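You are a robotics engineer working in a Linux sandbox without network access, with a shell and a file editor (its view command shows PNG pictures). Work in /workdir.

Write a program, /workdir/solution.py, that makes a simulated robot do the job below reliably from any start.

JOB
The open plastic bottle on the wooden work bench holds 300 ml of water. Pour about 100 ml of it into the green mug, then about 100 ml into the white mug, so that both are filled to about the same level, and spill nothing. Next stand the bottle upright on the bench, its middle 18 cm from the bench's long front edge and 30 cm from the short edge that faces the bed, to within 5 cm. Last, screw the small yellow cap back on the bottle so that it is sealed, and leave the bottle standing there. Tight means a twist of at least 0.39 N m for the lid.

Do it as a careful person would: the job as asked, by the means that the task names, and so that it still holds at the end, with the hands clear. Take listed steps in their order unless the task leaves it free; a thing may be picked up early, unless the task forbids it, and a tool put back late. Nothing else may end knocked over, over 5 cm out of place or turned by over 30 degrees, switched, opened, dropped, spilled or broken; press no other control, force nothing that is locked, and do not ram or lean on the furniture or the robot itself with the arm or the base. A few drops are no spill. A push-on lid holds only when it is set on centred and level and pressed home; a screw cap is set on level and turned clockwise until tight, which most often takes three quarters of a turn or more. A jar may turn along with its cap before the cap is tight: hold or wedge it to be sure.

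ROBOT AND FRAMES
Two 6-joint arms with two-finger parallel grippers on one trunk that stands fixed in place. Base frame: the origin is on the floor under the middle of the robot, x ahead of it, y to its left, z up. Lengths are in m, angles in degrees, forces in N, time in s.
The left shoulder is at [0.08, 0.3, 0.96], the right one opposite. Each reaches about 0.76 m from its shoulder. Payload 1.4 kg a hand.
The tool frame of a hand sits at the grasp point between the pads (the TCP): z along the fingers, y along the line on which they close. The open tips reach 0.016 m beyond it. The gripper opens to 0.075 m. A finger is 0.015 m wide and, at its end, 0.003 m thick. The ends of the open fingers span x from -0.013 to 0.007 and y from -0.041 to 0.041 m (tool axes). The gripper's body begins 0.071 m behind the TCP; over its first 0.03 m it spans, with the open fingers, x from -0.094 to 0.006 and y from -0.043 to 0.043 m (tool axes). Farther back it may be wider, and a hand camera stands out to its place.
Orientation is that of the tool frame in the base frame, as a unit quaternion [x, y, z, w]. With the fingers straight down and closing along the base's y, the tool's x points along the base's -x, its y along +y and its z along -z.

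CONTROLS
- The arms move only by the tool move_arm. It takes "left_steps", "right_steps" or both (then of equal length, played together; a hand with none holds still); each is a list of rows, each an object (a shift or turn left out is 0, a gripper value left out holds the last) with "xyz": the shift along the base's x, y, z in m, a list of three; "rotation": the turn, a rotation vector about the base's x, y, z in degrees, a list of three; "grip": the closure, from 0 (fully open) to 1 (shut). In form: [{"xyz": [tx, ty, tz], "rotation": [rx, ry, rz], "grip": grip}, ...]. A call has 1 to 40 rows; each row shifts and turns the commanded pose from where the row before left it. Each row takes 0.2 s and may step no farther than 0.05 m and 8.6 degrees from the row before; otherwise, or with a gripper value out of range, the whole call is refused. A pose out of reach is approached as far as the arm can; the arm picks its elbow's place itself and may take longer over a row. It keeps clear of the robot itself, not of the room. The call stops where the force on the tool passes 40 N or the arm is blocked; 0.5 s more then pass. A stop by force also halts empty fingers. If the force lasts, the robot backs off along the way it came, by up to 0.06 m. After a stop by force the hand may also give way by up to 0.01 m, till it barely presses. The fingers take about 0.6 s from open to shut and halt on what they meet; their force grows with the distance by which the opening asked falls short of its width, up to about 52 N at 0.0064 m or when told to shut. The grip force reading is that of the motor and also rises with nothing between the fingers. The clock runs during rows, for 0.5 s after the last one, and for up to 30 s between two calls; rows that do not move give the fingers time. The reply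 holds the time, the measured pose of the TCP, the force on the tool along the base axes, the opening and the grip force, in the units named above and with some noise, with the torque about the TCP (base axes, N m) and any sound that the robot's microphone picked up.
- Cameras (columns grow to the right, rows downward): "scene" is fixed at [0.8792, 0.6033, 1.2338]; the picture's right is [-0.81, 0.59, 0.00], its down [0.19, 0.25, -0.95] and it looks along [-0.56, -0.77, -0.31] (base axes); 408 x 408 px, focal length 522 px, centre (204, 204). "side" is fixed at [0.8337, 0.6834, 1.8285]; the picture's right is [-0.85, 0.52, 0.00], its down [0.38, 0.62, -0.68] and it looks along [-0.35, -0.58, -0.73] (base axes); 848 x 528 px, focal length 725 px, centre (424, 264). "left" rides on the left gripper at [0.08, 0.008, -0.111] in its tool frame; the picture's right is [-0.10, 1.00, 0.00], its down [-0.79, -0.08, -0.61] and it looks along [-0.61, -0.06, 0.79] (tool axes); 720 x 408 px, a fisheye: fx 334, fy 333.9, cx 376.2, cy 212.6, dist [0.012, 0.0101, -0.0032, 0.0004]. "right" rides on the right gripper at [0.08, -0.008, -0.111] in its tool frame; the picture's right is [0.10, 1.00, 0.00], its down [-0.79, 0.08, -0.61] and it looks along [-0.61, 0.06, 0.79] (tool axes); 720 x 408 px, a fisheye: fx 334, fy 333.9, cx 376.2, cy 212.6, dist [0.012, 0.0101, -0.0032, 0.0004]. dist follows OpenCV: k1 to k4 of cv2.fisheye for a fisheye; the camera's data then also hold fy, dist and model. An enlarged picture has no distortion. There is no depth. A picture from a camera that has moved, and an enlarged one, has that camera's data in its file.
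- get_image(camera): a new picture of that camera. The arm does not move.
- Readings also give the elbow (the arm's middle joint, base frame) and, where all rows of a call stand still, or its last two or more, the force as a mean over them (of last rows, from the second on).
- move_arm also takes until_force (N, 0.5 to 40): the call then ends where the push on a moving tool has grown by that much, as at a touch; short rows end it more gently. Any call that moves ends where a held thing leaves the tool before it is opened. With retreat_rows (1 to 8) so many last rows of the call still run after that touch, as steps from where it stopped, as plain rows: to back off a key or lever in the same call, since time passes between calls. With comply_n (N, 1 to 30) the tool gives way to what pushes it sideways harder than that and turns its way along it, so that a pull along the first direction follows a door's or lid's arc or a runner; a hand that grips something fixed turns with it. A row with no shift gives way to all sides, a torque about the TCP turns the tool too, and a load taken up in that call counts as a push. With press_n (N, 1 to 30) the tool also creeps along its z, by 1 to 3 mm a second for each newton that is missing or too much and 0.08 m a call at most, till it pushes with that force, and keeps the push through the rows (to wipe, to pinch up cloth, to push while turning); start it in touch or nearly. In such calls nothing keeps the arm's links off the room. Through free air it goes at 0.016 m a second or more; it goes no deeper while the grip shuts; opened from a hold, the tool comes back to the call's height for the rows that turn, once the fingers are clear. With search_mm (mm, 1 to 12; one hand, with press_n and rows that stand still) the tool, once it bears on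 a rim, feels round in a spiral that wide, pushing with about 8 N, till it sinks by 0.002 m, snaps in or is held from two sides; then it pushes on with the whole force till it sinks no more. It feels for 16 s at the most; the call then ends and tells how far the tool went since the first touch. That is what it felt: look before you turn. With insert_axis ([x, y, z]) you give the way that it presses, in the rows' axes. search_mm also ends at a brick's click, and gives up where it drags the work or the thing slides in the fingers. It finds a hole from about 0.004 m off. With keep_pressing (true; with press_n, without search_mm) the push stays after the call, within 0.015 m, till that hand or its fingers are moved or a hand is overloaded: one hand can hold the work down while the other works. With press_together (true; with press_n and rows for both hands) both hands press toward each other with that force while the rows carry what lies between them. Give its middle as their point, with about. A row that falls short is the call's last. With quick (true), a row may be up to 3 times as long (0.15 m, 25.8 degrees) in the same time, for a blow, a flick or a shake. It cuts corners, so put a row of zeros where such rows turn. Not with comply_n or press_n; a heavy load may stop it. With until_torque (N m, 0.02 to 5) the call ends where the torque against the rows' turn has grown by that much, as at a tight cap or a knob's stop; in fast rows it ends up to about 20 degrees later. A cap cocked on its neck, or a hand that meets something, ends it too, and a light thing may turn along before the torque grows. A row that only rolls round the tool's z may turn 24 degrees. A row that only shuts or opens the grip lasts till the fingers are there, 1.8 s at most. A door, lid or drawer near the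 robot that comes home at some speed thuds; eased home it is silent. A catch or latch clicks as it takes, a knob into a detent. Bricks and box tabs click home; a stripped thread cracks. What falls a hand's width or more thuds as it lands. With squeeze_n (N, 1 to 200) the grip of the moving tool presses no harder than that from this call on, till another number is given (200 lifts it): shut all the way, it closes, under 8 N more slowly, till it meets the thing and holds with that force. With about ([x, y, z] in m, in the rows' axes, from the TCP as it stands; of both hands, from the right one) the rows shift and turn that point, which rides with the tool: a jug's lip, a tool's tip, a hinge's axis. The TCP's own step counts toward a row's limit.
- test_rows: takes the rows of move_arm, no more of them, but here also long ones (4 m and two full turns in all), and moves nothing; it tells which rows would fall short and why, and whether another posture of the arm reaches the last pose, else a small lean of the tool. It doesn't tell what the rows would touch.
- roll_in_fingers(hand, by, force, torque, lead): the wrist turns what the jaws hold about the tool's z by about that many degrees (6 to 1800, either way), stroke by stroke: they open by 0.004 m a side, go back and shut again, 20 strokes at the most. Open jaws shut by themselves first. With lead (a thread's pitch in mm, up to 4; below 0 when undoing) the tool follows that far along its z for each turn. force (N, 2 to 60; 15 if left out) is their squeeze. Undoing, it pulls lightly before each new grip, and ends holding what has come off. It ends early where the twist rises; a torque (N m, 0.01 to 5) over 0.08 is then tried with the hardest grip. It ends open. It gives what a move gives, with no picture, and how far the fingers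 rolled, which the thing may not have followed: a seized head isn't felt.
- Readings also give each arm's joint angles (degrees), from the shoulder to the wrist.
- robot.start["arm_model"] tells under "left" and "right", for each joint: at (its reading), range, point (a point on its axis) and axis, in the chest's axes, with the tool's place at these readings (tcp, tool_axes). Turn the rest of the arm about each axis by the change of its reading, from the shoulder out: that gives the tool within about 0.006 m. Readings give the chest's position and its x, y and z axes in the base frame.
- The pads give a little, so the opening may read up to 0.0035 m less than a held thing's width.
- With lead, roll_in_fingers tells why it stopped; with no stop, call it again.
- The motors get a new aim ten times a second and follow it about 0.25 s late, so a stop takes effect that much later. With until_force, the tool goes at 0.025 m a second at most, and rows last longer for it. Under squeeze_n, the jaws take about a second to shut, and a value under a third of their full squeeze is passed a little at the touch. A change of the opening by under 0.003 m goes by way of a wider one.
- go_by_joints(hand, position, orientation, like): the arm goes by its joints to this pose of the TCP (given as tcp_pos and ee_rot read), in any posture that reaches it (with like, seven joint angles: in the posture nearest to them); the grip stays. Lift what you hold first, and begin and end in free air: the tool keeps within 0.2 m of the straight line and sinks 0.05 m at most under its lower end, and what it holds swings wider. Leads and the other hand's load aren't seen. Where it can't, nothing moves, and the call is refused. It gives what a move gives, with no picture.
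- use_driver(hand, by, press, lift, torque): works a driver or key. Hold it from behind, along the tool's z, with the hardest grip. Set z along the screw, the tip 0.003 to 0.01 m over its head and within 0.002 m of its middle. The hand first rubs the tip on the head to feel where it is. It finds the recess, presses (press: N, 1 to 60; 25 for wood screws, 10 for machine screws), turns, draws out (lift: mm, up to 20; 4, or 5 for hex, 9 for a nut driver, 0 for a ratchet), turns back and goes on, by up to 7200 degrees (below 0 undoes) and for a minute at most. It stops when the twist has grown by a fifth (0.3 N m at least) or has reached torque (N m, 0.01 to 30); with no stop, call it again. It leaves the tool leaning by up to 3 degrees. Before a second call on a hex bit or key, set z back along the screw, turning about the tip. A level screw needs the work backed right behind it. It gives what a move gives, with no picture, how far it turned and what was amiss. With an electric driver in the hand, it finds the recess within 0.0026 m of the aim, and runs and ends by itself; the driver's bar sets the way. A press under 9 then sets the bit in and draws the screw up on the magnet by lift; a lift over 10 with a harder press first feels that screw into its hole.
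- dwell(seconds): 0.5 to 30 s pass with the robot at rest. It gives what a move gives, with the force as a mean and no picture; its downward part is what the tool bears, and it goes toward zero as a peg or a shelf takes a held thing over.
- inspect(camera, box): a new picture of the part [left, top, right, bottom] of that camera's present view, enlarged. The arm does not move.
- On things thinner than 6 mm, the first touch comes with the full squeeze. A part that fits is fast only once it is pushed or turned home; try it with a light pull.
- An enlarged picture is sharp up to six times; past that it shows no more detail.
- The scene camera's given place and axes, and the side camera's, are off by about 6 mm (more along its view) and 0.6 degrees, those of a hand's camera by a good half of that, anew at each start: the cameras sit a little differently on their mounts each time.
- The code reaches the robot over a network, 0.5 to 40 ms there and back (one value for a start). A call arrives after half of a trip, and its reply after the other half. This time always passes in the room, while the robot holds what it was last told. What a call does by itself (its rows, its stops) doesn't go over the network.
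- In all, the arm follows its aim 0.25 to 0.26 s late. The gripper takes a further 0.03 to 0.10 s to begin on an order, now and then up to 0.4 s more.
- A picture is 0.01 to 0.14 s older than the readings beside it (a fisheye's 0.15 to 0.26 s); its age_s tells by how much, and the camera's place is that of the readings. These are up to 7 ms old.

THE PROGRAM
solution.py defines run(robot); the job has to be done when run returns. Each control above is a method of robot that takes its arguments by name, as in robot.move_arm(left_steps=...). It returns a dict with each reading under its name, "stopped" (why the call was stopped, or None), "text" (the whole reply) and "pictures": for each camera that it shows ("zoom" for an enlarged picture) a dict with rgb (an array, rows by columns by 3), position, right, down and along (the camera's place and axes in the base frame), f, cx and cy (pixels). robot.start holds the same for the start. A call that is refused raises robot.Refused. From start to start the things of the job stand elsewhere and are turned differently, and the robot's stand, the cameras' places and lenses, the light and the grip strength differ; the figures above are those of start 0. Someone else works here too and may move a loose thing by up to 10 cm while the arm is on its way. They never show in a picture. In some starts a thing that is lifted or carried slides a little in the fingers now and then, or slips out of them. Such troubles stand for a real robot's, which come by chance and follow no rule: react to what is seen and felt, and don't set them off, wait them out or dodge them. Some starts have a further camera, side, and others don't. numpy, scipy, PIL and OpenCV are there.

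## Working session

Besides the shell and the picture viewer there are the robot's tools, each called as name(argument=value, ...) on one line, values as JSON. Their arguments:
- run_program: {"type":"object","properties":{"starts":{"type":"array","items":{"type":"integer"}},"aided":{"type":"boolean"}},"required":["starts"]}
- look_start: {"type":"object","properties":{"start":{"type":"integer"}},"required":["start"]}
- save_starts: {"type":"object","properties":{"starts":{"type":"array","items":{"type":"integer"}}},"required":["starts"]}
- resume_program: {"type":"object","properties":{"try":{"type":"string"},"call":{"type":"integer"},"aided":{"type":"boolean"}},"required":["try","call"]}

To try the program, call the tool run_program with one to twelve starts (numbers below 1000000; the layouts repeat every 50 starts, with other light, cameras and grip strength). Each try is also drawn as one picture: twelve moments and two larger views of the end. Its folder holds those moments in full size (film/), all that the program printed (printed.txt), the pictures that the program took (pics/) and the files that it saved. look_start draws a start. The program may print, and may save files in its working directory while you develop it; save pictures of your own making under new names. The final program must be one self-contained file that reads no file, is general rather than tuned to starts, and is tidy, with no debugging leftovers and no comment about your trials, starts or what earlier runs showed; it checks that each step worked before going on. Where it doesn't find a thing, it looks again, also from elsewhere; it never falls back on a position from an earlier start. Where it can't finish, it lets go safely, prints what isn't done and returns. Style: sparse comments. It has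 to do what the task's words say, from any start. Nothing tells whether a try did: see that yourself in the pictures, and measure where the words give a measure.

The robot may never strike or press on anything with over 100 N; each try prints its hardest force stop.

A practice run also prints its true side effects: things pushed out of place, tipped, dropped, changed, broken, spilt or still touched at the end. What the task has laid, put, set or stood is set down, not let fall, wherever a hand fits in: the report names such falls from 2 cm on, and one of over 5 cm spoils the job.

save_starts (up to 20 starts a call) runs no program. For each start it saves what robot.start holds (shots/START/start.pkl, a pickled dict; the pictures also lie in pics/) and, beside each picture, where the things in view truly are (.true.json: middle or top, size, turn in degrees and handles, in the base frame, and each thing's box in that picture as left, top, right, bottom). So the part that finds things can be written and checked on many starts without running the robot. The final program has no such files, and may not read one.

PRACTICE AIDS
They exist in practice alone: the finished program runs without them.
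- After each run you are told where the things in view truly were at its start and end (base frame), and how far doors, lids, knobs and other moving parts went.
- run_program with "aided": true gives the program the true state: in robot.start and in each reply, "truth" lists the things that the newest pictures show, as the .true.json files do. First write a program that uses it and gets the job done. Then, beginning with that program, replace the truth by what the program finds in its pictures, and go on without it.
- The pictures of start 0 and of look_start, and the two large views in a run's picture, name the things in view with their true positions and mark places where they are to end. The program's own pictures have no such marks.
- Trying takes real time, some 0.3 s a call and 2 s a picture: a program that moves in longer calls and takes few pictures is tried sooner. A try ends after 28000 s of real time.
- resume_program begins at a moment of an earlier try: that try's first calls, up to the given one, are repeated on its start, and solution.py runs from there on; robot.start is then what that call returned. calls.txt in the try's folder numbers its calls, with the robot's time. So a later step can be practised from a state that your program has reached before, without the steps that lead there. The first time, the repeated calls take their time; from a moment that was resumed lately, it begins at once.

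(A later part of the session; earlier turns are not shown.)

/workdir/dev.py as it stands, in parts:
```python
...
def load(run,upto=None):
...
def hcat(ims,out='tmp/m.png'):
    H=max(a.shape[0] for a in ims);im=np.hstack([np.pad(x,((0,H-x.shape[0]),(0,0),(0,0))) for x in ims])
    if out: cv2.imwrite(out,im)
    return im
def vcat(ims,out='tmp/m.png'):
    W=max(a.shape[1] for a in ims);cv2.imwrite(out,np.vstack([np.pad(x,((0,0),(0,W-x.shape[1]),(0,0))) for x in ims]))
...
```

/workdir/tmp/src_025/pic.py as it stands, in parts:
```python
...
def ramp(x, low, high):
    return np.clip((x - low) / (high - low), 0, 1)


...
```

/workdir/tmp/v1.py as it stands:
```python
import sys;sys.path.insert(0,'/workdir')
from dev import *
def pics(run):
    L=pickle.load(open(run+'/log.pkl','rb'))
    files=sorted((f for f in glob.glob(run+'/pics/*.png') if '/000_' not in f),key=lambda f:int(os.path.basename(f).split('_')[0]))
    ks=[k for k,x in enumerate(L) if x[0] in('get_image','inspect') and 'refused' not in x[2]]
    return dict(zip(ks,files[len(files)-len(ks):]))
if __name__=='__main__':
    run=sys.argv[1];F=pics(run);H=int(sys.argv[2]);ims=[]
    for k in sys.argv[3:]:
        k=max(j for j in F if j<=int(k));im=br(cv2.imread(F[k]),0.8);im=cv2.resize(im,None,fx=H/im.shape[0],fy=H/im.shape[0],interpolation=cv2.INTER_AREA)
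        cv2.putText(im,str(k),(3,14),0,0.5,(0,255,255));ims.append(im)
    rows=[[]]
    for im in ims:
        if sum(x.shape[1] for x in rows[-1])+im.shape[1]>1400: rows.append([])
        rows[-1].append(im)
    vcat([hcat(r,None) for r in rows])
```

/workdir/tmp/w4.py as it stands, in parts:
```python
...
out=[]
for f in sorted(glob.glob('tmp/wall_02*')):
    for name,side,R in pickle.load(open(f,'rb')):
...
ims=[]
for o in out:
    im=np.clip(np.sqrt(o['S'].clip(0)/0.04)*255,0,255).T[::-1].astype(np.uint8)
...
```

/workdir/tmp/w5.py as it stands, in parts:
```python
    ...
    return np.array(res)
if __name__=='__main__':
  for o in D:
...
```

run_program(starts=[248,213,201,209,212,214,215,216,217,218,220,222], aided=true)

```text
start 248: the program ran to its end; ended at 437 s after 402 calls; force stops 0; side effects: none; picture: runs/025_start248/film.png
truly, at the start (base frame, m): water bottle middle [0.474, 0.17, 0.866], turned 67.0 degrees; mug middle [0.476, 0.306, 0.807], turned 75.0 degrees; mug middle [0.411, -0.158, 0.807], turned 84.0 degrees; front of the bench top [0.41, 0.5, 0.76], turned -90.0 degrees; purple sleep mask middle [0.651, 0.33, 0.763], its own corners [[0.619, 0.405, 0.763], [0.591, 0.274, 0.763], [0.678, 0.258, 0.763], [0.705, 0.385, 0.763]], 91% lying open; lid middle [0.64, 0.13, 0.766], turned -90.0 degrees; purple sleep mask middle [0.646, 0.6, 0.763], its own corners [[0.59, 0.66, 0.763], [0.609, 0.528, 0.763], [0.696, 0.541, 0.763], [0.678, 0.67, 0.763]], 91% lying open; blue sleep mask middle [0.798, 0.267, 0.768], its own corners [[0.847, 0.269, 0.763], [0.847, 0.269, 0.768], [0.762, 0.29, 0.768], [0.762, 0.291, 0.763]], 46% lying open
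truly, at the end (base frame, m): water bottle middle [0.465, 0.057, 0.866], turned 18.0 degrees; mug middle [0.476, 0.306, 0.807], turned 75.0 degrees; mug middle [0.411, -0.158, 0.807], turned 84.0 degrees; front of the bench top [0.41, 0.5, 0.76], turned -90.0 degrees; lid middle [0.465, 0.057, 0.97], turned -43.0 degrees
truly, parts that move: right bench drawer slides from 0 (shut) to 390 (open) mm: 0 at the start, 0 to 0 on the way, 0 at the end; upper mask drawer slides from 0 (shut) to 170 (open) mm: 0 at the start, 0 to 0 on the way, 0 at the end; lower mask drawer slides from 0 (shut) to 170 (open) mm: 0 at the start, 0 to 0 on the way, 0 at the end
The green mug holds about 102 ml, going by its waterline.
The white mug holds about 105 ml, going by its waterline.
The cap is tight, at a twist of about 0.72 N m.
The bottle stands 0.6 cm from its place.

start 213: the program ran to its end; ended at 453 s after 408 calls; force stops 0; side effects: none; picture: runs/025_start213/film.png
truly, at the start (base frame, m): water bottle middle [0.575, 0.11, 0.866], turned 3.0 degrees; mug middle [0.443, 0.111, 0.807], turned -139.0 degrees; mug middle [0.51, -0.178, 0.807], turned 140.0 degrees; front of the bench top [0.46, 0.45, 0.76], turned -90.0 degrees; right bench drawer middle [0.578, 0.229, 0.646], slid to 0.0 (shut 0.0, open 0.39); purple sleep mask middle [0.701, 0.28, 0.763], its own corners [[0.669, 0.355, 0.763], [0.641, 0.224, 0.763], [0.728, 0.208, 0.763], [0.755, 0.335, 0.763]], 91% lying open; lid middle [0.69, 0.08, 0.766], turned -90.0 degrees; purple sleep mask middle [0.696, 0.55, 0.763], its own corners [[0.64, 0.61, 0.763], [0.659, 0.478, 0.763], [0.746, 0.491, 0.763], [0.728, 0.62, 0.763]], 91% lying open
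truly, at the end (base frame, m): water bottle middle [0.512, 0.002, 0.866], turned -63.0 degrees; mug middle [0.443, 0.111, 0.807], turned -139.0 degrees; mug middle [0.51, -0.178, 0.807], turned 140.0 degrees; front of the bench top [0.46, 0.45, 0.76], turned -90.0 degrees; lid middle [0.512, 0.002, 0.97], turned -23.0 degrees
truly, parts that move: right bench drawer slides from 0 (shut) to 390 (open) mm: 0 at the start, 0 to 0 on the way, 0 at the end; upper mask drawer slides from 0 (shut) to 170 (open) mm: 0 at the start, 0 to 0 on the way, 0 at the end; lower mask drawer slides from 0 (shut) to 170 (open) mm: 0 at the start, 0 to 0 on the way, 0 at the end
The green mug holds about 98 ml, going by its waterline.
The white mug holds about 104 ml, going by its waterline.
The cap is tight, at a twist of about 0.77 N m.
The bottle stands 0.1 cm from its place.

start 201: the program ran to its end; ended at 622 s after 532 calls; force stops 0; side effects: none; picture: runs/025_start201/film.png
truly, at the start (base frame, m): water bottle middle [0.532, -0.145, 0.866], turned -133.0 degrees; mug middle [0.347, 0.26, 0.807], turned 139.0 degrees; mug middle [0.414, -0.229, 0.807], turned -94.0 degrees; front of the bench top [0.41, 0.4, 0.76], turned -90.0 degrees; purple sleep mask middle [0.651, 0.23, 0.763], its own corners [[0.619, 0.305, 0.763], [0.591, 0.174, 0.763], [0.678, 0.158, 0.763], [0.705, 0.285, 0.763]], 91% lying open; right bench drawer middle [0.528, 0.179, 0.646], slid to 0.0 (shut 0.0, open 0.39); purple sleep mask middle [0.646, 0.5, 0.763], its own corners [[0.59, 0.56, 0.763], [0.609, 0.428, 0.763], [0.696, 0.441, 0.763], [0.678, 0.57, 0.763]], 91% lying open; lid middle [0.64, 0.03, 0.766], turned -90.0 degrees; blue sleep mask middle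 [0.798, 0.167, 0.768], its own corners [[0.847, 0.169, 0.763], [0.847, 0.169, 0.768], [0.762, 0.19, 0.768], [0.762, 0.191, 0.763]], 46% lying open
truly, at the end (base frame, m): water bottle middle [0.461, -0.038, 0.866], turned -65.0 degrees; mug middle [0.347, 0.26, 0.807], turned 139.0 degrees; mug middle [0.414, -0.229, 0.807], turned -94.0 degrees; front of the bench top [0.41, 0.4, 0.76], turned -90.0 degrees; lid middle [0.461, -0.038, 0.97], turned -25.0 degrees
truly, parts that move: right bench drawer slides from 0 (shut) to 390 (open) mm: 0 at the start, 0 to 0 on the way, 0 at the end; upper mask drawer slides from 0 (shut) to 170 (open) mm: 0 at the start, 0 to 0 on the way, 0 at the end; lower mask drawer slides from 0 (shut) to 170 (open) mm: 0 at the start, 0 to 0 on the way, 0 at the end
The green mug holds about 97 ml, going by its waterline.
Trouble: the bottle has slipped in the fingers.
Trouble: a move was stopped: stopped in row 1 (left hand): the arm was blocked; the commanded pose is now the measured one.
Trouble: the bottle has slipped in the fingers.
The white mug holds about 106 ml, going by its waterline.
Trouble: the right arm has no clear way.
The cap is tight, at a twist of about 0.74 N m.
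The bottle stands 0.9 cm from its place.

start 209: the program ran to its end; ended at 395 s after 372 calls; force stops 0; side effects: none; picture: runs/025_start209/film.png
truly, at the start (base frame, m): water bottle middle [0.542, 0.039, 0.866], turned -87.0 degrees; mug middle [0.408, 0.185, 0.807], turned -59.0 degrees; mug middle [0.535, -0.225, 0.807], turned 33.0 degrees; front of the bench top [0.46, 0.4, 0.76], turned -90.0 degrees; right bench drawer middle [0.578, 0.179, 0.646], slid to 0.0 (shut 0.0, open 0.39); purple sleep mask middle [0.701, 0.23, 0.763], its own corners [[0.669, 0.305, 0.763], [0.641, 0.174, 0.763], [0.728, 0.158, 0.763], [0.755, 0.285, 0.763]], 91% lying open; purple sleep mask middle [0.696, 0.5, 0.763], its own corners [[0.64, 0.56, 0.763], [0.659, 0.428, 0.763], [0.746, 0.441, 0.763], [0.728, 0.57, 0.763]], 91% lying open; lid middle [0.69, 0.03, 0.766], turned -90.0 degrees
truly, at the end (base frame, m): water bottle middle [0.512, -0.049, 0.866], turned -104.0 degrees; mug middle [0.408, 0.185, 0.807], turned -59.0 degrees; mug middle [0.535, -0.225, 0.807], turned 33.0 degrees; front of the bench top [0.46, 0.4, 0.76], turned -90.0 degrees; lid middle [0.512, -0.049, 0.97], turned -19.0 degrees
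truly, parts that move: right bench drawer slides from 0 (shut) to 390 (open) mm: 0 at the start, 0 to 0 on the way, 0 at the end; upper mask drawer slides from 0 (shut) to 170 (open) mm: 0 at the start, 0 to 0 on the way, 0 at the end; lower mask drawer slides from 0 (shut) to 170 (open) mm: 0 at the start, 0 to 0 on the way, 0 at the end
The green mug holds about 101 ml, going by its waterline.
The white mug holds about 96 ml, going by its waterline.
The cap is tight, at a twist of about 0.76 N m.
The bottle stands 0.3 cm from its place.

start 212: the program ran to its end; ended at 430 s after 433 calls; force stops 0; side effects: none; picture: runs/025_start212/film.png
truly, at the start (base frame, m): water bottle middle [0.502, -0.132, 0.866], turned -31.0 degrees; mug middle [0.431, 0.291, 0.807], turned -179.0 degrees; mug middle [0.423, -0.26, 0.807], turned -136.0 degrees; front of the bench top [0.41, 0.4, 0.76], turned -90.0 degrees; purple sleep mask middle [0.651, 0.23, 0.763], its own corners [[0.619, 0.305, 0.763], [0.591, 0.174, 0.763], [0.678, 0.158, 0.763], [0.705, 0.285, 0.763]], 91% lying open; purple sleep mask middle [0.646, 0.5, 0.763], its own corners [[0.59, 0.56, 0.763], [0.609, 0.428, 0.763], [0.696, 0.441, 0.763], [0.678, 0.57, 0.763]], 91% lying open; lid middle [0.64, 0.03, 0.766], turned -90.0 degrees; blue sleep mask middle [0.798, 0.167, 0.768], its own corners [[0.847, 0.169, 0.763], [0.847, 0.169, 0.768], [0.762, 0.19, 0.768], [0.762, 0.191, 0.763]], 46% lying open
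truly, at the end (base frame, m): water bottle middle [0.467, -0.053, 0.866], turned -32.0 degrees; mug middle [0.431, 0.291, 0.807], turned -179.0 degrees; mug middle [0.423, -0.26, 0.807], turned -136.0 degrees; front of the bench top [0.41, 0.4, 0.76], turned -90.0 degrees; lid middle [0.467, -0.053, 0.97], turned -28.0 degrees
truly, parts that move: upper mask drawer slides from 0 (shut) to 170 (open) mm: 0 at the start, 0 to 0 on the way, 0 at the end; lower mask drawer slides from 0 (shut) to 170 (open) mm: 0 at the start, 0 to 0 on the way, 0 at the end
The green mug holds about 103 ml, going by its waterline.
The white mug holds about 100 ml, going by its waterline.
The cap is tight, at a twist of about 0.71 N m.
The bottle stands 0.6 cm from its place.

start 214: the program ran to its end; ended at 398 s after 367 calls; force stops 0; side effects: none; picture: runs/025_start214/film.png
truly, at the start (base frame, m): water bottle middle [0.527, 0.017, 0.866], turned 91.0 degrees; mug middle [0.406, 0.09, 0.807], turned -101.0 degrees; mug middle [0.459, -0.245, 0.807], turned 99.0 degrees; front of the bench top [0.41, 0.4, 0.76], turned -90.0 degrees; purple sleep mask middle [0.651, 0.23, 0.763], its own corners [[0.619, 0.305, 0.763], [0.591, 0.174, 0.763], [0.678, 0.158, 0.763], [0.705, 0.285, 0.763]], 91% lying open; purple sleep mask middle [0.646, 0.5, 0.763], its own corners [[0.59, 0.56, 0.763], [0.609, 0.428, 0.763], [0.696, 0.441, 0.763], [0.678, 0.57, 0.763]], 91% lying open; lid middle [0.64, 0.03, 0.766], turned -90.0 degrees; blue sleep mask middle [0.798, 0.167, 0.768], its own corners [[0.847, 0.169, 0.763], [0.847, 0.169, 0.768], [0.762, 0.19, 0.768], [0.762, 0.191, 0.763]], 46% lying open
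truly, at the end (base frame, m): water bottle middle [0.467, -0.052, 0.866], turned 87.0 degrees; mug middle [0.406, 0.09, 0.807], turned -101.0 degrees; mug middle [0.459, -0.245, 0.807], turned 99.0 degrees; front of the bench top [0.41, 0.4, 0.76], turned -90.0 degrees; lid middle [0.467, -0.052, 0.97], turned -31.0 degrees
truly, parts that move: upper mask drawer slides from 0 (shut) to 170 (open) mm: 0 at the start, 0 to 0 on the way, 0 at the end; lower mask drawer slides from 0 (shut) to 170 (open) mm: 0 at the start, 0 to 0 on the way, 0 at the end
The green mug holds about 102 ml, going by its waterline.
The white mug holds about 102 ml, going by its waterline.
The cap is tight, at a twist of about 0.71 N m.
The bottle stands 0.6 cm from its place.

start 215: the program ran to its end; ended at 403 s after 369 calls; force stops 0; side effects: none; picture: runs/025_start215/film.png
truly, at the start (base frame, m): water bottle middle [0.579, -0.061, 0.866], turned 5.0 degrees; mug middle [0.522, 0.127, 0.807], turned -52.0 degrees; mug middle [0.522, -0.183, 0.807], turned 75.0 degrees; front of the bench top [0.46, 0.45, 0.76], turned -90.0 degrees; purple sleep mask middle [0.701, 0.28, 0.763], its own corners [[0.669, 0.355, 0.763], [0.641, 0.224, 0.763], [0.728, 0.208, 0.763], [0.755, 0.335, 0.763]], 91% lying open; lid middle [0.69, 0.08, 0.766], turned -90.0 degrees; purple sleep mask middle [0.696, 0.55, 0.763], its own corners [[0.64, 0.61, 0.763], [0.659, 0.478, 0.763], [0.746, 0.491, 0.763], [0.728, 0.62, 0.763]], 91% lying open
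truly, at the end (base frame, m): water bottle middle [0.515, 0.0, 0.866], turned 103.0 degrees; mug middle [0.522, 0.127, 0.807], turned -52.0 degrees; mug middle [0.522, -0.183, 0.807], turned 75.0 degrees; front of the bench top [0.46, 0.45, 0.76], turned -90.0 degrees; lid middle [0.515, 0.0, 0.97], turned -2.0 degrees
truly, parts that move: right bench drawer slides from 0 (shut) to 390 (open) mm: 0 at the start, 0 to 0 on the way, 0 at the end; upper mask drawer slides from 0 (shut) to 170 (open) mm: 0 at the start, 0 to 0 on the way, 0 at the end; lower mask drawer slides from 0 (shut) to 170 (open) mm: 0 at the start, 0 to 0 on the way, 0 at the end
The green mug holds about 101 ml, going by its waterline.
The white mug holds about 99 ml, going by its waterline.
The cap is tight, at a twist of about 0.70 N m.
The bottle stands 0.4 cm from its place.

start 216: the program ran to its end; ended at 401 s after 366 calls; force stops 0; side effects: none; picture: runs/025_start216/film.png
truly, at the start (base frame, m): water bottle middle [0.462, 0.057, 0.866], turned -55.0 degrees; mug middle [0.483, 0.246, 0.807], turned 80.0 degrees; mug middle [0.448, -0.198, 0.807], turned -118.0 degrees; front of the bench top [0.36, 0.4, 0.76], turned -90.0 degrees; purple sleep mask middle [0.601, 0.23, 0.763], its own corners [[0.569, 0.305, 0.763], [0.541, 0.174, 0.763], [0.628, 0.158, 0.763], [0.655, 0.285, 0.763]], 91% lying open; purple sleep mask middle [0.596, 0.5, 0.763], its own corners [[0.54, 0.56, 0.763], [0.559, 0.428, 0.763], [0.646, 0.441, 0.763], [0.628, 0.57, 0.763]], 91% lying open; lid middle [0.59, 0.03, 0.766], turned -90.0 degrees; blue sleep mask middle [0.748, 0.167, 0.768], its own corners [[0.797, 0.169, 0.763], [0.797, 0.169, 0.768], [0.712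, 0.19, 0.768], [0.712, 0.191, 0.763]], 46% lying open; lint roller middle [0.75, 0.59, 0.786], turned -86.0 degrees
truly, at the end (base frame, m): water bottle middle [0.416, -0.049, 0.866], turned -32.0 degrees; mug middle [0.483, 0.246, 0.807], turned 80.0 degrees; mug middle [0.448, -0.198, 0.807], turned -118.0 degrees; front of the bench top [0.36, 0.4, 0.76], turned -90.0 degrees; lid middle [0.416, -0.049, 0.97], turned -29.0 degrees; purple sleep mask middle [0.601, 0.23, 0.763], its own corners [[0.569, 0.305, 0.763], [0.541, 0.174, 0.763], [0.628, 0.158, 0.763], [0.655, 0.285, 0.763]], 91% lying open
truly, parts that move: upper mask drawer slides from 0 (shut) to 170 (open) mm: 0 at the start, 0 to 0 on the way, 0 at the end; lower mask drawer slides from 0 (shut) to 170 (open) mm: 0 at the start, 0 to 0 on the way, 0 at the end
The green mug holds about 98 ml, going by its waterline.
The white mug holds about 94 ml, going by its waterline.
The cap is tight, at a twist of about 0.76 N m.
The bottle stands 0.4 cm from its place.

start 217: the program ran to its end; ended at 406 s after 384 calls; force stops 0; side effects: none; picture: runs/025_start217/film.png
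truly, at the start (base frame, m): water bottle middle [0.491, 0.089, 0.866], turned -44.0 degrees; mug middle [0.353, 0.172, 0.807], turned -124.0 degrees; mug middle [0.482, -0.235, 0.807], turned 137.0 degrees; front of the bench top [0.41, 0.45, 0.76], turned -90.0 degrees; right bench drawer middle [0.528, 0.229, 0.646], slid to 0.0 (shut 0.0, open 0.39); purple sleep mask middle [0.651, 0.28, 0.763], its own corners [[0.619, 0.355, 0.763], [0.591, 0.224, 0.763], [0.678, 0.208, 0.763], [0.705, 0.335, 0.763]], 91% lying open; lid middle [0.64, 0.08, 0.766], turned -90.0 degrees; purple sleep mask middle [0.646, 0.55, 0.763], its own corners [[0.59, 0.61, 0.763], [0.609, 0.478, 0.763], [0.696, 0.491, 0.763], [0.678, 0.62, 0.763]], 91% lying open; blue sleep mask middle [0.798, 0.217, 0.768], its own corners [[0.847, 0.219, 0.763], [0.847, 0.219, 0.768], [0.762, 0.24, 0.768], [0.762, 0.241, 0.763]], 46% lying open
truly, at the end (base frame, m): water bottle middle [0.461, -0.009, 0.866], turned -42.0 degrees; mug middle [0.353, 0.172, 0.807], turned -124.0 degrees; mug middle [0.482, -0.235, 0.807], turned 137.0 degrees; front of the bench top [0.41, 0.45, 0.76], turned -90.0 degrees; lid middle [0.461, -0.009, 0.97], turned -38.0 degrees
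truly, parts that move: right bench drawer slides from 0 (shut) to 390 (open) mm: 0 at the start, 0 to 0 on the way, 0 at the end; upper mask drawer slides from 0 (shut) to 170 (open) mm: 0 at the start, 0 to 0 on the way, 0 at the end; lower mask drawer slides from 0 (shut) to 170 (open) mm: 0 at the start, 0 to 0 on the way, 0 at the end
The green mug holds about 102 ml, going by its waterline.
The white mug holds about 96 ml, going by its waterline.
The cap is tight, at a twist of about 0.71 N m.
The bottle stands 1.1 cm from its place.

start 218: the program ran to its end; ended at 698 s after 627 calls; force stops 0; side effects: none; picture: runs/025_start218/film.png
truly, at the start (base frame, m): water bottle middle [0.444, 0.077, 0.866], turned -59.0 degrees; mug middle [0.411, 0.238, 0.807], turned -67.0 degrees; mug middle [0.406, -0.183, 0.807], turned -94.0 degrees; front of the bench top [0.36, 0.45, 0.76], turned -90.0 degrees; purple sleep mask middle [0.601, 0.28, 0.763], its own corners [[0.569, 0.355, 0.763], [0.541, 0.224, 0.763], [0.628, 0.208, 0.763], [0.655, 0.335, 0.763]], 91% lying open; lid middle [0.59, 0.08, 0.766], turned -90.0 degrees; purple sleep mask middle [0.596, 0.55, 0.763], its own corners [[0.54, 0.61, 0.763], [0.559, 0.478, 0.763], [0.646, 0.491, 0.763], [0.628, 0.62, 0.763]], 91% lying open; blue sleep mask middle [0.748, 0.217, 0.768], its own corners [[0.797, 0.219, 0.763], [0.797, 0.219, 0.768], [0.712, 0.24, 0.768], [0.712, 0.241, 0.763]], 46% lying open
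truly, at the end (base frame, m): water bottle middle [0.408, -0.001, 0.866], turned -142.0 degrees; mug middle [0.411, 0.238, 0.807], turned -67.0 degrees; mug middle [0.406, -0.183, 0.807], turned -94.0 degrees; front of the bench top [0.36, 0.45, 0.76], turned -90.0 degrees; lid middle [0.408, -0.001, 0.97], turned -13.0 degrees
truly, parts that move: upper mask drawer slides from 0 (shut) to 170 (open) mm: 0 at the start, 0 to 0 on the way, 0 at the end; lower mask drawer slides from 0 (shut) to 170 (open) mm: 0 at the start, 0 to 0 on the way, 0 at the end
The green mug holds about 104 ml, going by its waterline.
Trouble: the bottle has slipped in the fingers.
Trouble: the bottle has slipped in the fingers.
Trouble: the white mug is still short of water.
The white mug holds about 103 ml, going by the bottle's tilt.
The cap is tight, at a twist of about 0.72 N m.
The bottle stands 0.4 cm from its place.

start 220: the program ran to its end; ended at 434 s after 387 calls; force stops 0; side effects: none; picture: runs/025_start220/film.png
truly, at the start (base frame, m): water bottle middle [0.532, -0.074, 0.866], turned 149.0 degrees; mug middle [0.454, 0.083, 0.807], turned -114.0 degrees; mug middle [0.471, -0.221, 0.807], turned 138.0 degrees; front of the bench top [0.41, 0.4, 0.76], turned -90.0 degrees; purple sleep mask middle [0.651, 0.23, 0.763], its own corners [[0.619, 0.305, 0.763], [0.591, 0.174, 0.763], [0.678, 0.158, 0.763], [0.705, 0.285, 0.763]], 91% lying open; purple sleep mask middle [0.646, 0.5, 0.763], its own corners [[0.59, 0.56, 0.763], [0.609, 0.428, 0.763], [0.696, 0.441, 0.763], [0.678, 0.57, 0.763]], 91% lying open; lid middle [0.64, 0.03, 0.766], turned -90.0 degrees; blue sleep mask middle [0.798, 0.167, 0.768], its own corners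 [[0.847, 0.169, 0.763], [0.847, 0.169, 0.768], [0.762, 0.19, 0.768], [0.762, 0.191, 0.763]], 46% lying open
truly, at the end (base frame, m): water bottle middle [0.466, -0.047, 0.866], turned 150.0 degrees; mug middle [0.454, 0.083, 0.807], turned -114.0 degrees; mug middle [0.471, -0.221, 0.807], turned 138.0 degrees; front of the bench top [0.41, 0.4, 0.76], turned -90.0 degrees; lid middle [0.466, -0.047, 0.97], turned -8.0 degrees
truly, parts that move: upper mask drawer slides from 0 (shut) to 170 (open) mm: 0 at the start, 0 to 0 on the way, 0 at the end; lower mask drawer slides from 0 (shut) to 170 (open) mm: 0 at the start, 0 to 0 on the way, 0 at the end
The green mug holds about 99 ml, going by its waterline.
The white mug holds about 101 ml, going by its waterline.
The cap is tight, at a twist of about 0.71 N m.
The bottle stands 0.6 cm from its place.

start 222: the program ran to its end; ended at 437 s after 412 calls; force stops 0; side effects: none; picture: runs/025_start222/film.png
truly, at the start (base frame, m): water bottle middle [0.517, 0.036, 0.866], turned 179.0 degrees; mug middle [0.351, 0.222, 0.807], turned -120.0 degrees; mug middle [0.541, -0.163, 0.807], turned -44.0 degrees; front of the bench top [0.41, 0.4, 0.76], turned -90.0 degrees; purple sleep mask middle [0.651, 0.23, 0.763], its own corners [[0.619, 0.305, 0.763], [0.591, 0.174, 0.763], [0.678, 0.158, 0.763], [0.705, 0.285, 0.763]], 91% lying open; purple sleep mask middle [0.646, 0.5, 0.763], its own corners [[0.59, 0.56, 0.763], [0.609, 0.428, 0.763], [0.696, 0.441, 0.763], [0.678, 0.57, 0.763]], 91% lying open; lid middle [0.64, 0.03, 0.766], turned -90.0 degrees; blue sleep mask middle [0.798, 0.167, 0.768], its own corners [[0.847, 0.169, 0.763], [0.847, 0.169,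 0.768], [0.762, 0.19, 0.768], [0.762, 0.191, 0.763]], 46% lying open
truly, at the end (base frame, m): water bottle middle [0.465, -0.05, 0.866], turned 173.0 degrees; mug middle [0.35, 0.223, 0.807], turned -121.0 degrees; mug middle [0.541, -0.163, 0.807], turned -44.0 degrees; front of the bench top [0.41, 0.4, 0.76], turned -90.0 degrees; lid middle [0.465, -0.05, 0.97], turned -30.0 degrees
truly, parts that move: upper mask drawer slides from 0 (shut) to 170 (open) mm: 0 at the start, 0 to 0 on the way, 0 at the end; lower mask drawer slides from 0 (shut) to 170 (open) mm: 0 at the start, 0 to 0 on the way, 0 at the end
The green mug holds about 95 ml, going by its waterline.
The white mug holds about 98 ml, going by its waterline.
The cap is tight, at a twist of about 0.69 N m.
The bottle stands 0.5 cm from its place.
```

```bash
cd /workdir; sed -n '/^fill white/,$p' runs/025_start218/say.txt | grep -E "level|fill|TROUBLE" | awk '/level/{printf "%s t%.1f s%s m%.0f fd%.1f %.1f/%.1f; ",$2,$4,($6=="None"?"-":sprintf("%.0f",$6)),$7,$8,$9,$10;next}{print "\n"$0}'
```

```text
fill white mug right [300.  45.]

TROUBLE 223 244.2 the bottle has slipped in the fingers

TROUBLE 265 294.7 the bottle has slipped in the fingers

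fill white mug left [270.  45.]
330 t87.4 s- m0 fd82.7 0.2/2.3; 332 t87.9 s- m0 fd82.7 0.2/0.3; 334 t88.4 s- m1 fd82.7 0.2/1.0; 337 t88.9 s- m5 fd82.7 0.2/0.4; 339 t89.4 s- m9 fd82.7 0.2/0.7; 341 t89.9 s- m14 fd82.7 0.2/0.0; 343 t90.4 s- m21 fd82.7 1.4/5.9; 346 t90.9 s- m28 fd82.7 1.9/2.2; 348 t91.4 s26 m35 fd82.7 2.1/13.1; 350 t91.9 s33 m39 fd82.9 4.1/15.4; 352 t92.4 s41 m44 fd83.0 6.5/20.6; 355 t92.7 s52 m52 fd83.0 8.6/15.2; 357 t93.0 s55 m59 fd83.0 10.8/15.2; 359 t93.3 s62 m65 fd83.1 12.8/13.9; 361 t93.5 s62 m70 fd83.1 14.7/11.6; 364 t93.7 s71 m73 fd83.3 16.4/9.4; 366 t93.8 s74 m77 fd83.3 18.4/12.7; 368 t93.9 s80 m80 fd83.4 19.9/8.0; 370 t94.1 s78 m86 fd83.4 21.3/6.5; 372 t94.2 s91 m86 fd83.5 22.9/9.2; 374 t94.3 s88 m92 fd83.4 24.1/5.2; 376 t94.4 s57 m94 fd83.5 25.6/10.4; 378 t94.6 s50 m80 fd84.1 27.0/7.4; 381 t94.8 s52 m72 fd84.6 28.5/7.3; 383 t95.0 s52 m69 fd84.9 29.9/7.0; 385 t95.3 s52 m66 fd85.2 31.4/7.5; 387 t95.5 s52 m67 fd85.5 33.1/9.3; 390 t95.8 s58 m66 fd85.7 34.6/7.4; 392 t96.0 s52 m69 fd85.9 36.2/8.6; 394 t96.3 s55 m67 fd86.1 37.8/9.2; 396 t96.5 s52 m67 fd86.3 39.3/7.6; 399 t96.8 s52 m67 fd86.6 41.0/8.7; 402 t87.8 s52 m64 fd86.8 42.5/8.3; 403 t87.8 s51 m58 fd87.0 44.2/8.8; 407 t85.1 s51 m54 fd87.1 45.8/9.1; 408 t85.1 s53 m53 fd87.2 47.4/8.4; 412 t85.1 s51 m53 fd87.2 49.1/8.7; 413 t85.1 s54 m52 fd87.2 50.7/8.7; 
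TROUBLE 415 428.6 the white mug is still short of water

fill white mug left [270.  45.]
435 t90.1 s- m53 fd82.7 0.0/0.0; 437 t90.6 s- m53 fd82.7 0.0/0.0; 439 t91.1 s- m54 fd82.7 0.0/0.0; 442 t91.6 s- m58 fd82.7 0.0/0.1; 444 t92.0 s- m61 fd82.7 0.0/0.0; 446 t92.3 s- m66 fd82.7 0.0/0.0; 448 t92.6 s- m70 fd82.7 0.0/0.0; 451 t92.8 s- m75 fd82.7 0.0/0.2; 453 t93.0 s- m79 fd82.7 0.0/0.0; 455 t93.1 s- m83 fd82.7 0.0/0.0; 457 t93.2 s- m86 fd82.7 0.0/0.0; 459 t93.4 s- m90 fd82.7 0.0/0.1; 461 t93.5 s- m94 fd82.7 0.0/0.0; 463 t93.6 s- m96 fd82.7 0.0/0.3; 465 t93.8 s- m99 fd82.7 0.0/0.0; 467 t93.9 s- m102 fd82.7 0.0/0.0; 470 t84.9 s- m103 fd82.7 0.0/0.0; 471 t84.9 s- m103 fd82.7 0.0/0.0; 
```

```bash
cd /workdir; python3 tmp/v1.py runs/025_start218 340 326 342 351 358 369 377 391 470; cp tmp/m.png tmp/m1.png;  (python3 tmp/w1.py runs/025_start2{01,09,12,13,14,15} > tmp/w1a.txt 2>&1 &) ; python3 tmp/w1.py runs/025_start2{16,17,18,20,22,48} >/dev/null; sleep 12; sed -i "s/^for o in out:/for o in [o for o in out if o['id'].startswith(sys.argv[1])]:/" tmp/w4.py; python3 tmp/w4.py 025
```

```text
(no output)
```

View /workdir/tmp/m1.png

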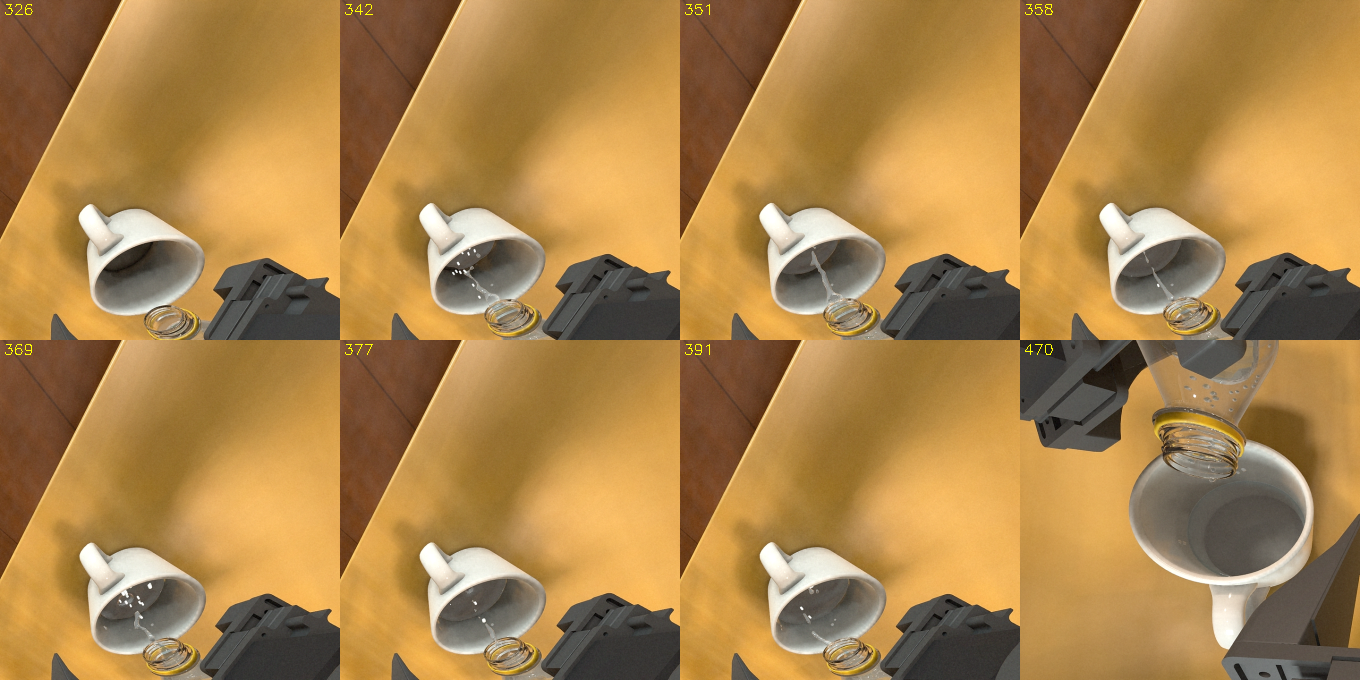

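View /workdir/tmp/m.png

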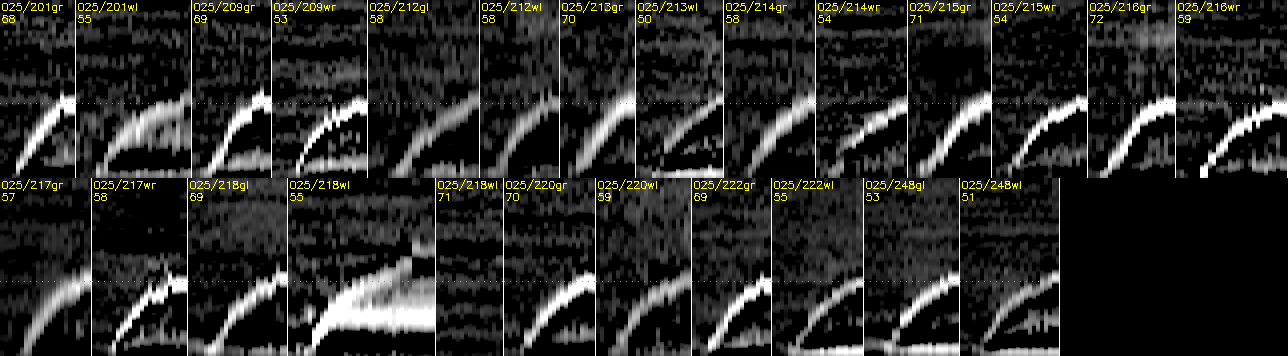

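```bash
cd /workdir; cat > tmp/w7.py <<'E'
import sys;sys.path.insert(0,'/workdir')
from dev import *
heights=np.arange(0.004,0.075,0.0004);ok=(heights>0.0109)&(heights<0.06);V=(heights[ok]-0.0065)*3700
def prof(r,b,mode):
    seen=ndimage.minimum_filter((r['seen']&b['seen'])[ok],(9,5));A,B=r['rgb'][ok].astype(np.float32),b['rgb'][ok].astype(np.float32)
    if mode==0: d=np.log(A+4)-np.log(B+4)
    if mode==1: m=np.median(B[seen],0)+4;d=(A-B)/m
    if mode==2: m=np.median(B[seen],0)+4;d=2*(np.log(A+m)-np.log(B+m))
    if mode==3: d=np.log(A+4)
    w=ramp(seen.sum(1),8,30)
    f=lambda d: ndimage.gaussian_filter1d(np.ma.median(np.ma.array(1100*ndimage.gaussian_filter(d@[1,0,-1],(2.2,4),order=(1,0)),mask=~seen),axis=1).filled(0)*w,2)
    if mode==4: return np.minimum(f(np.log(A+4)-np.log(B+4)),f(np.log(A+4))-ndimage.median_filter(f(np.log(A+4)),41)),w
    return f(d),w
if __name__=='__main__':
    out=[]
    for f in sorted(glob.glob('tmp/wall_02*')):
        for name,side,R in pickle.load(open(f,'rb')):
            if len(R)<8: continue
            o=dict(id=f[9:12]+'/'+f[-7:-4]+name[0]+side[0],t=np.array([r['t'] for r in R[1:]]),tilt=np.array([r['tilt'] for r in R[1:]]))
            for mode in range(5): o[mode],o['w']=map(np.array,zip(*[prof(r,R[0],mode) for r in R[1:]]))
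            out.append(o)
    pickle.dump(out,open('tmp/prof2.pkl','wb'))
    rows=[]
    for mode in range(5):
        ims=[]
        for o in out:
            if o['id'] not in('025/218wl','023/213wl','025/201wl','023/245wl','023/224wr','024/204gr','025/248wl','023/207wr','025/212gl','023/211wl','024/248wr'): continue
            im=np.dstack([np.clip(np.sqrt(o[mode].clip(0)/10)*255,0,255).T[::-1].astype(np.uint8)]*3)
            im=cv2.resize(im,None,fx=4,fy=1,interpolation=0);cv2.putText(im,o['id'],(1,10),0,0.35,(0,255,255));im[:,-1]=255;ims.append(im)
        rows.append(hcat(ims,None))
    vcat(rows)
E
python3 tmp/w7.py
```

```text
(no output)
```

View /workdir/tmp/m.png

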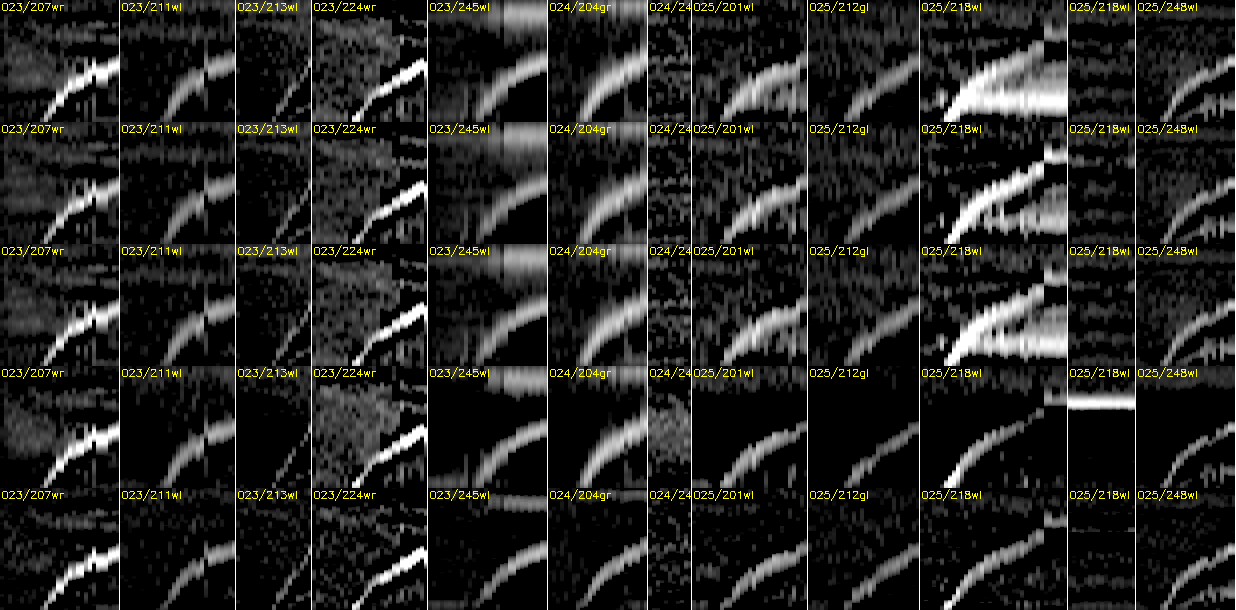

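```bash
cd /workdir; cat > tmp/w8.py <<'E'
import sys;sys.path.insert(0,'/workdir');sys.path.insert(0,'/workdir/tmp')
from w7 import *
D=pickle.load(open('tmp/prof2.pkl','rb'))
def replay(o,pre,off,top,shift=0,scale=1,mode=4,thr=2):
    sup=np.where(V<25,0,-np.inf);v=0;fd=82.7+shift;out=[];tl=o['tilt'];mx=0;S=[]
    for k,(s,w) in enumerate(zip(o[mode].clip(0)*scale,o['w'])):
        flow=lambda t:max(t-fd-(pre+v)/19.4,0)*19.4/4.1
        v+=flow(tl[k])*0.83 if not k or tl[k]>tl[k-1]-1 else 0.6*flow(tl[k-1])
        e=np.log1p(s*(1-ramp(np.abs(V-v),35,70)))
        above=np.r_[ndimage.maximum_filter1d(e,25,origin=-12)[12:],np.zeros(12)]
        sup=ndimage.maximum_filter1d(sup,15,origin=4)+(e-off*w-top*above)*ramp(V,20,40)
        i=sup.argmax();seen=None;S.append(sup[i])
        if sup[i]>=thr and s[i]>=1:
            peak=(s-s[i]/3).clip(0)*(np.abs(V-V[i])<15);seen=V@peak/peak.sum();fd-=(seen-v)/60;v+=(seen-v)/2
        out.append(seen)
    return out,v,np.array(S)
for off,top,thr in((0.65,0,2),(0.45,0,2),(0.45,0,1.5),(0.3,0.4,1.5),(0.2,0.5,1.5)):
  for shift,scale in((0,1),(1.5,1),(-1.5,1),(0,0.5),(0,2)):
    E=[];F=[];N=[];prev=0
    for o in D:
        s=o[4][-1]*(V>70)*(V<160);ref=V[s.argmax()] if s.max()>1.4 else np.nan
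        pre=prev if o['id'][7]=='w' else 0
        if o['id'][7]=='g': prev=ref
        if o['id'] in('024/248wr',) or np.isnan(ref) or len(o['t'])<13: N.append(replay(o,pre,off,top,shift,scale,thr=thr)[2].max());continue
        out,v,S=replay(o,pre,off,top,shift,scale,thr=thr);E.append((abs(v-ref),o['id']));F.append(next((x for x in out if x),200))
    E.sort();print(off,top,thr,'|',shift,scale,'err',np.round(np.mean([e[0] for e in E]),1),[(round(a),b) for a,b in E[-3:]],'first',np.round(np.percentile(F,[50,90,100])),'null',np.round(N,1))
E
python3 tmp/w8.py
```

```text
0.65 0 2 | 0 1 err 1.3 [(4, '024/203wr'), (4, '024/210gr'), (4, '023/213wl')] first [43. 58. 70.] null [0. 0. 0.]
0.65 0 2 | 1.5 1 err 1.5 [(3, '024/203wr'), (3, '024/210gr'), (14, '023/213wl')] first [43. 58. 92.] null [0. 0. 0.]
0.65 0 2 | -1.5 1 err 2.2 [(4, '024/203wr'), (5, '024/210gr'), (49, '025/212gl')] first [ 44.  63. 200.] null [0. 0. 0.]
0.65 0 2 | 0 0.5 err 1.6 [(4, '024/203wr'), (4, '024/210gr'), (23, '023/213wl')] first [ 53.  86. 200.] null [0. 0. 0.]
0.65 0 2 | 0 2 err 1.4 [(4, '024/203wr'), (4, '023/213wl'), (4, '024/210gr')] first [40. 46. 53.] null [0.  0.1 0. ]
0.45 0 2 | 0 1 err 1.3 [(4, '024/203wr'), (4, '023/213wl'), (4, '024/210gr')] first [42. 52. 60.] null [0. 0. 0.]
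0.45 0 2 | 1.5 1 err 1.4 [(3, '024/203wr'), (3, '024/210gr'), (6, '023/213wl')] first [42. 52. 60.] null [0. 0. 0.]
0.45 0 2 | -1.5 1 err 1.4 [(4, '023/207gr'), (4, '024/203wr'), (5, '024/210gr')] first [42. 53. 80.] null [0. 0. 0.]
0.45 0 2 | 0 0.5 err 1.4 [(4, '024/203wr'), (4, '024/210gr'), (11, '023/213wl')] first [ 50.  70. 104.] null [0. 0. 0.]
0.45 0 2 | 0 2 err 1.3 [(4, '023/213wl'), (4, '024/203wr'), (4, '024/210gr')] first [39. 45. 64.] null [0.  0.4 0.5]
0.45 0 1.5 | 0 1 err 1.3 [(4, '023/213wl'), (4, '024/203wr'), (4, '024/210gr')] first [40. 47. 57.] null [0. 0. 0.]
0.45 0 1.5 | 1.5 1 err 1.3 [(3, '024/203wr'), (3, '024/210gr'), (6, '023/213wl')] first [40. 47. 57.] null [0. 0. 0.]
0.45 0 1.5 | -1.5 1 err 1.4 [(4, '023/207gr'), (4, '024/203wr'), (5, '024/210gr')] first [41. 52. 73.] null [0. 0. 0.]
0.45 0 1.5 | 0 0.5 err 1.3 [(4, '024/203wr'), (4, '024/210gr'), (7, '023/213wl')] first [43. 64. 92.] null [0. 0. 0.]
0.45 0 1.5 | 0 2 err 1.3 [(4, '023/213wl'), (4, '024/203wr'), (4, '024/210gr')] first [35. 42. 65.] null [0.  0.4 0.5]
0.3 0.4 1.5 | 0 1 err 1.3 [(4, '023/213wl'), (4, '024/203wr'), (4, '024/210gr')] first [40. 45. 48.] null [0.  0.1 0. ]
0.3 0.4 1.5 | 1.5 1 err 1.3 [(3, '024/203wr'), (3, '024/210gr'), (5, '023/213wl')] first [40. 45. 47.] null [0.  0.1 0. ]
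0.3 0.4 1.5 | -1.5 1 err 1.4 [(4, '023/207gr'), (4, '024/203wr'), (5, '024/210gr')] first [40. 46. 54.] null [0.  0.1 0. ]
0.3 0.4 1.5 | 0 0.5 err 1.3 [(4, '024/203wr'), (4, '024/210gr'), (5, '023/213wl')] first [43. 56. 63.] null [0. 0. 0.]
0.3 0.4 1.5 | 0 2 err 1.4 [(4, '023/213wl'), (4, '024/203wr'), (4, '024/210gr')] first [34. 42. 62.] null [0.  0.9 2. ]
0.2 0.5 1.5 | 0 1 err 1.3 [(3, '023/213wl'), (4, '024/203wr'), (4, '024/210gr')] first [39. 45. 64.] null [0.  0.3 0.7]
0.2 0.5 1.5 | 1.5 1 err 1.3 [(3, '024/203wr'), (3, '024/210gr'), (5, '023/213wl')] first [39. 45. 47.] null [0.  0.2 0.5]
0.2 0.5 1.5 | -1.5 1 err 1.4 [(4, '023/207gr'), (4, '024/203wr'), (5, '024/210gr')] first [39. 45. 62.] null [0.  0.6 0.4]
0.2 0.5 1.5 | 0 0.5 err 1.3 [(4, '024/203wr'), (4, '024/210gr'), (5, '023/213wl')] first [42. 53. 60.] null [0. 0. 0.]
0.2 0.5 1.5 | 0 2 err 1.4 [(4, '023/213wl'), (4, '024/203wr'), (4, '024/210gr')] first [34. 44. 77.] null [0.  1.6 3.4]
```

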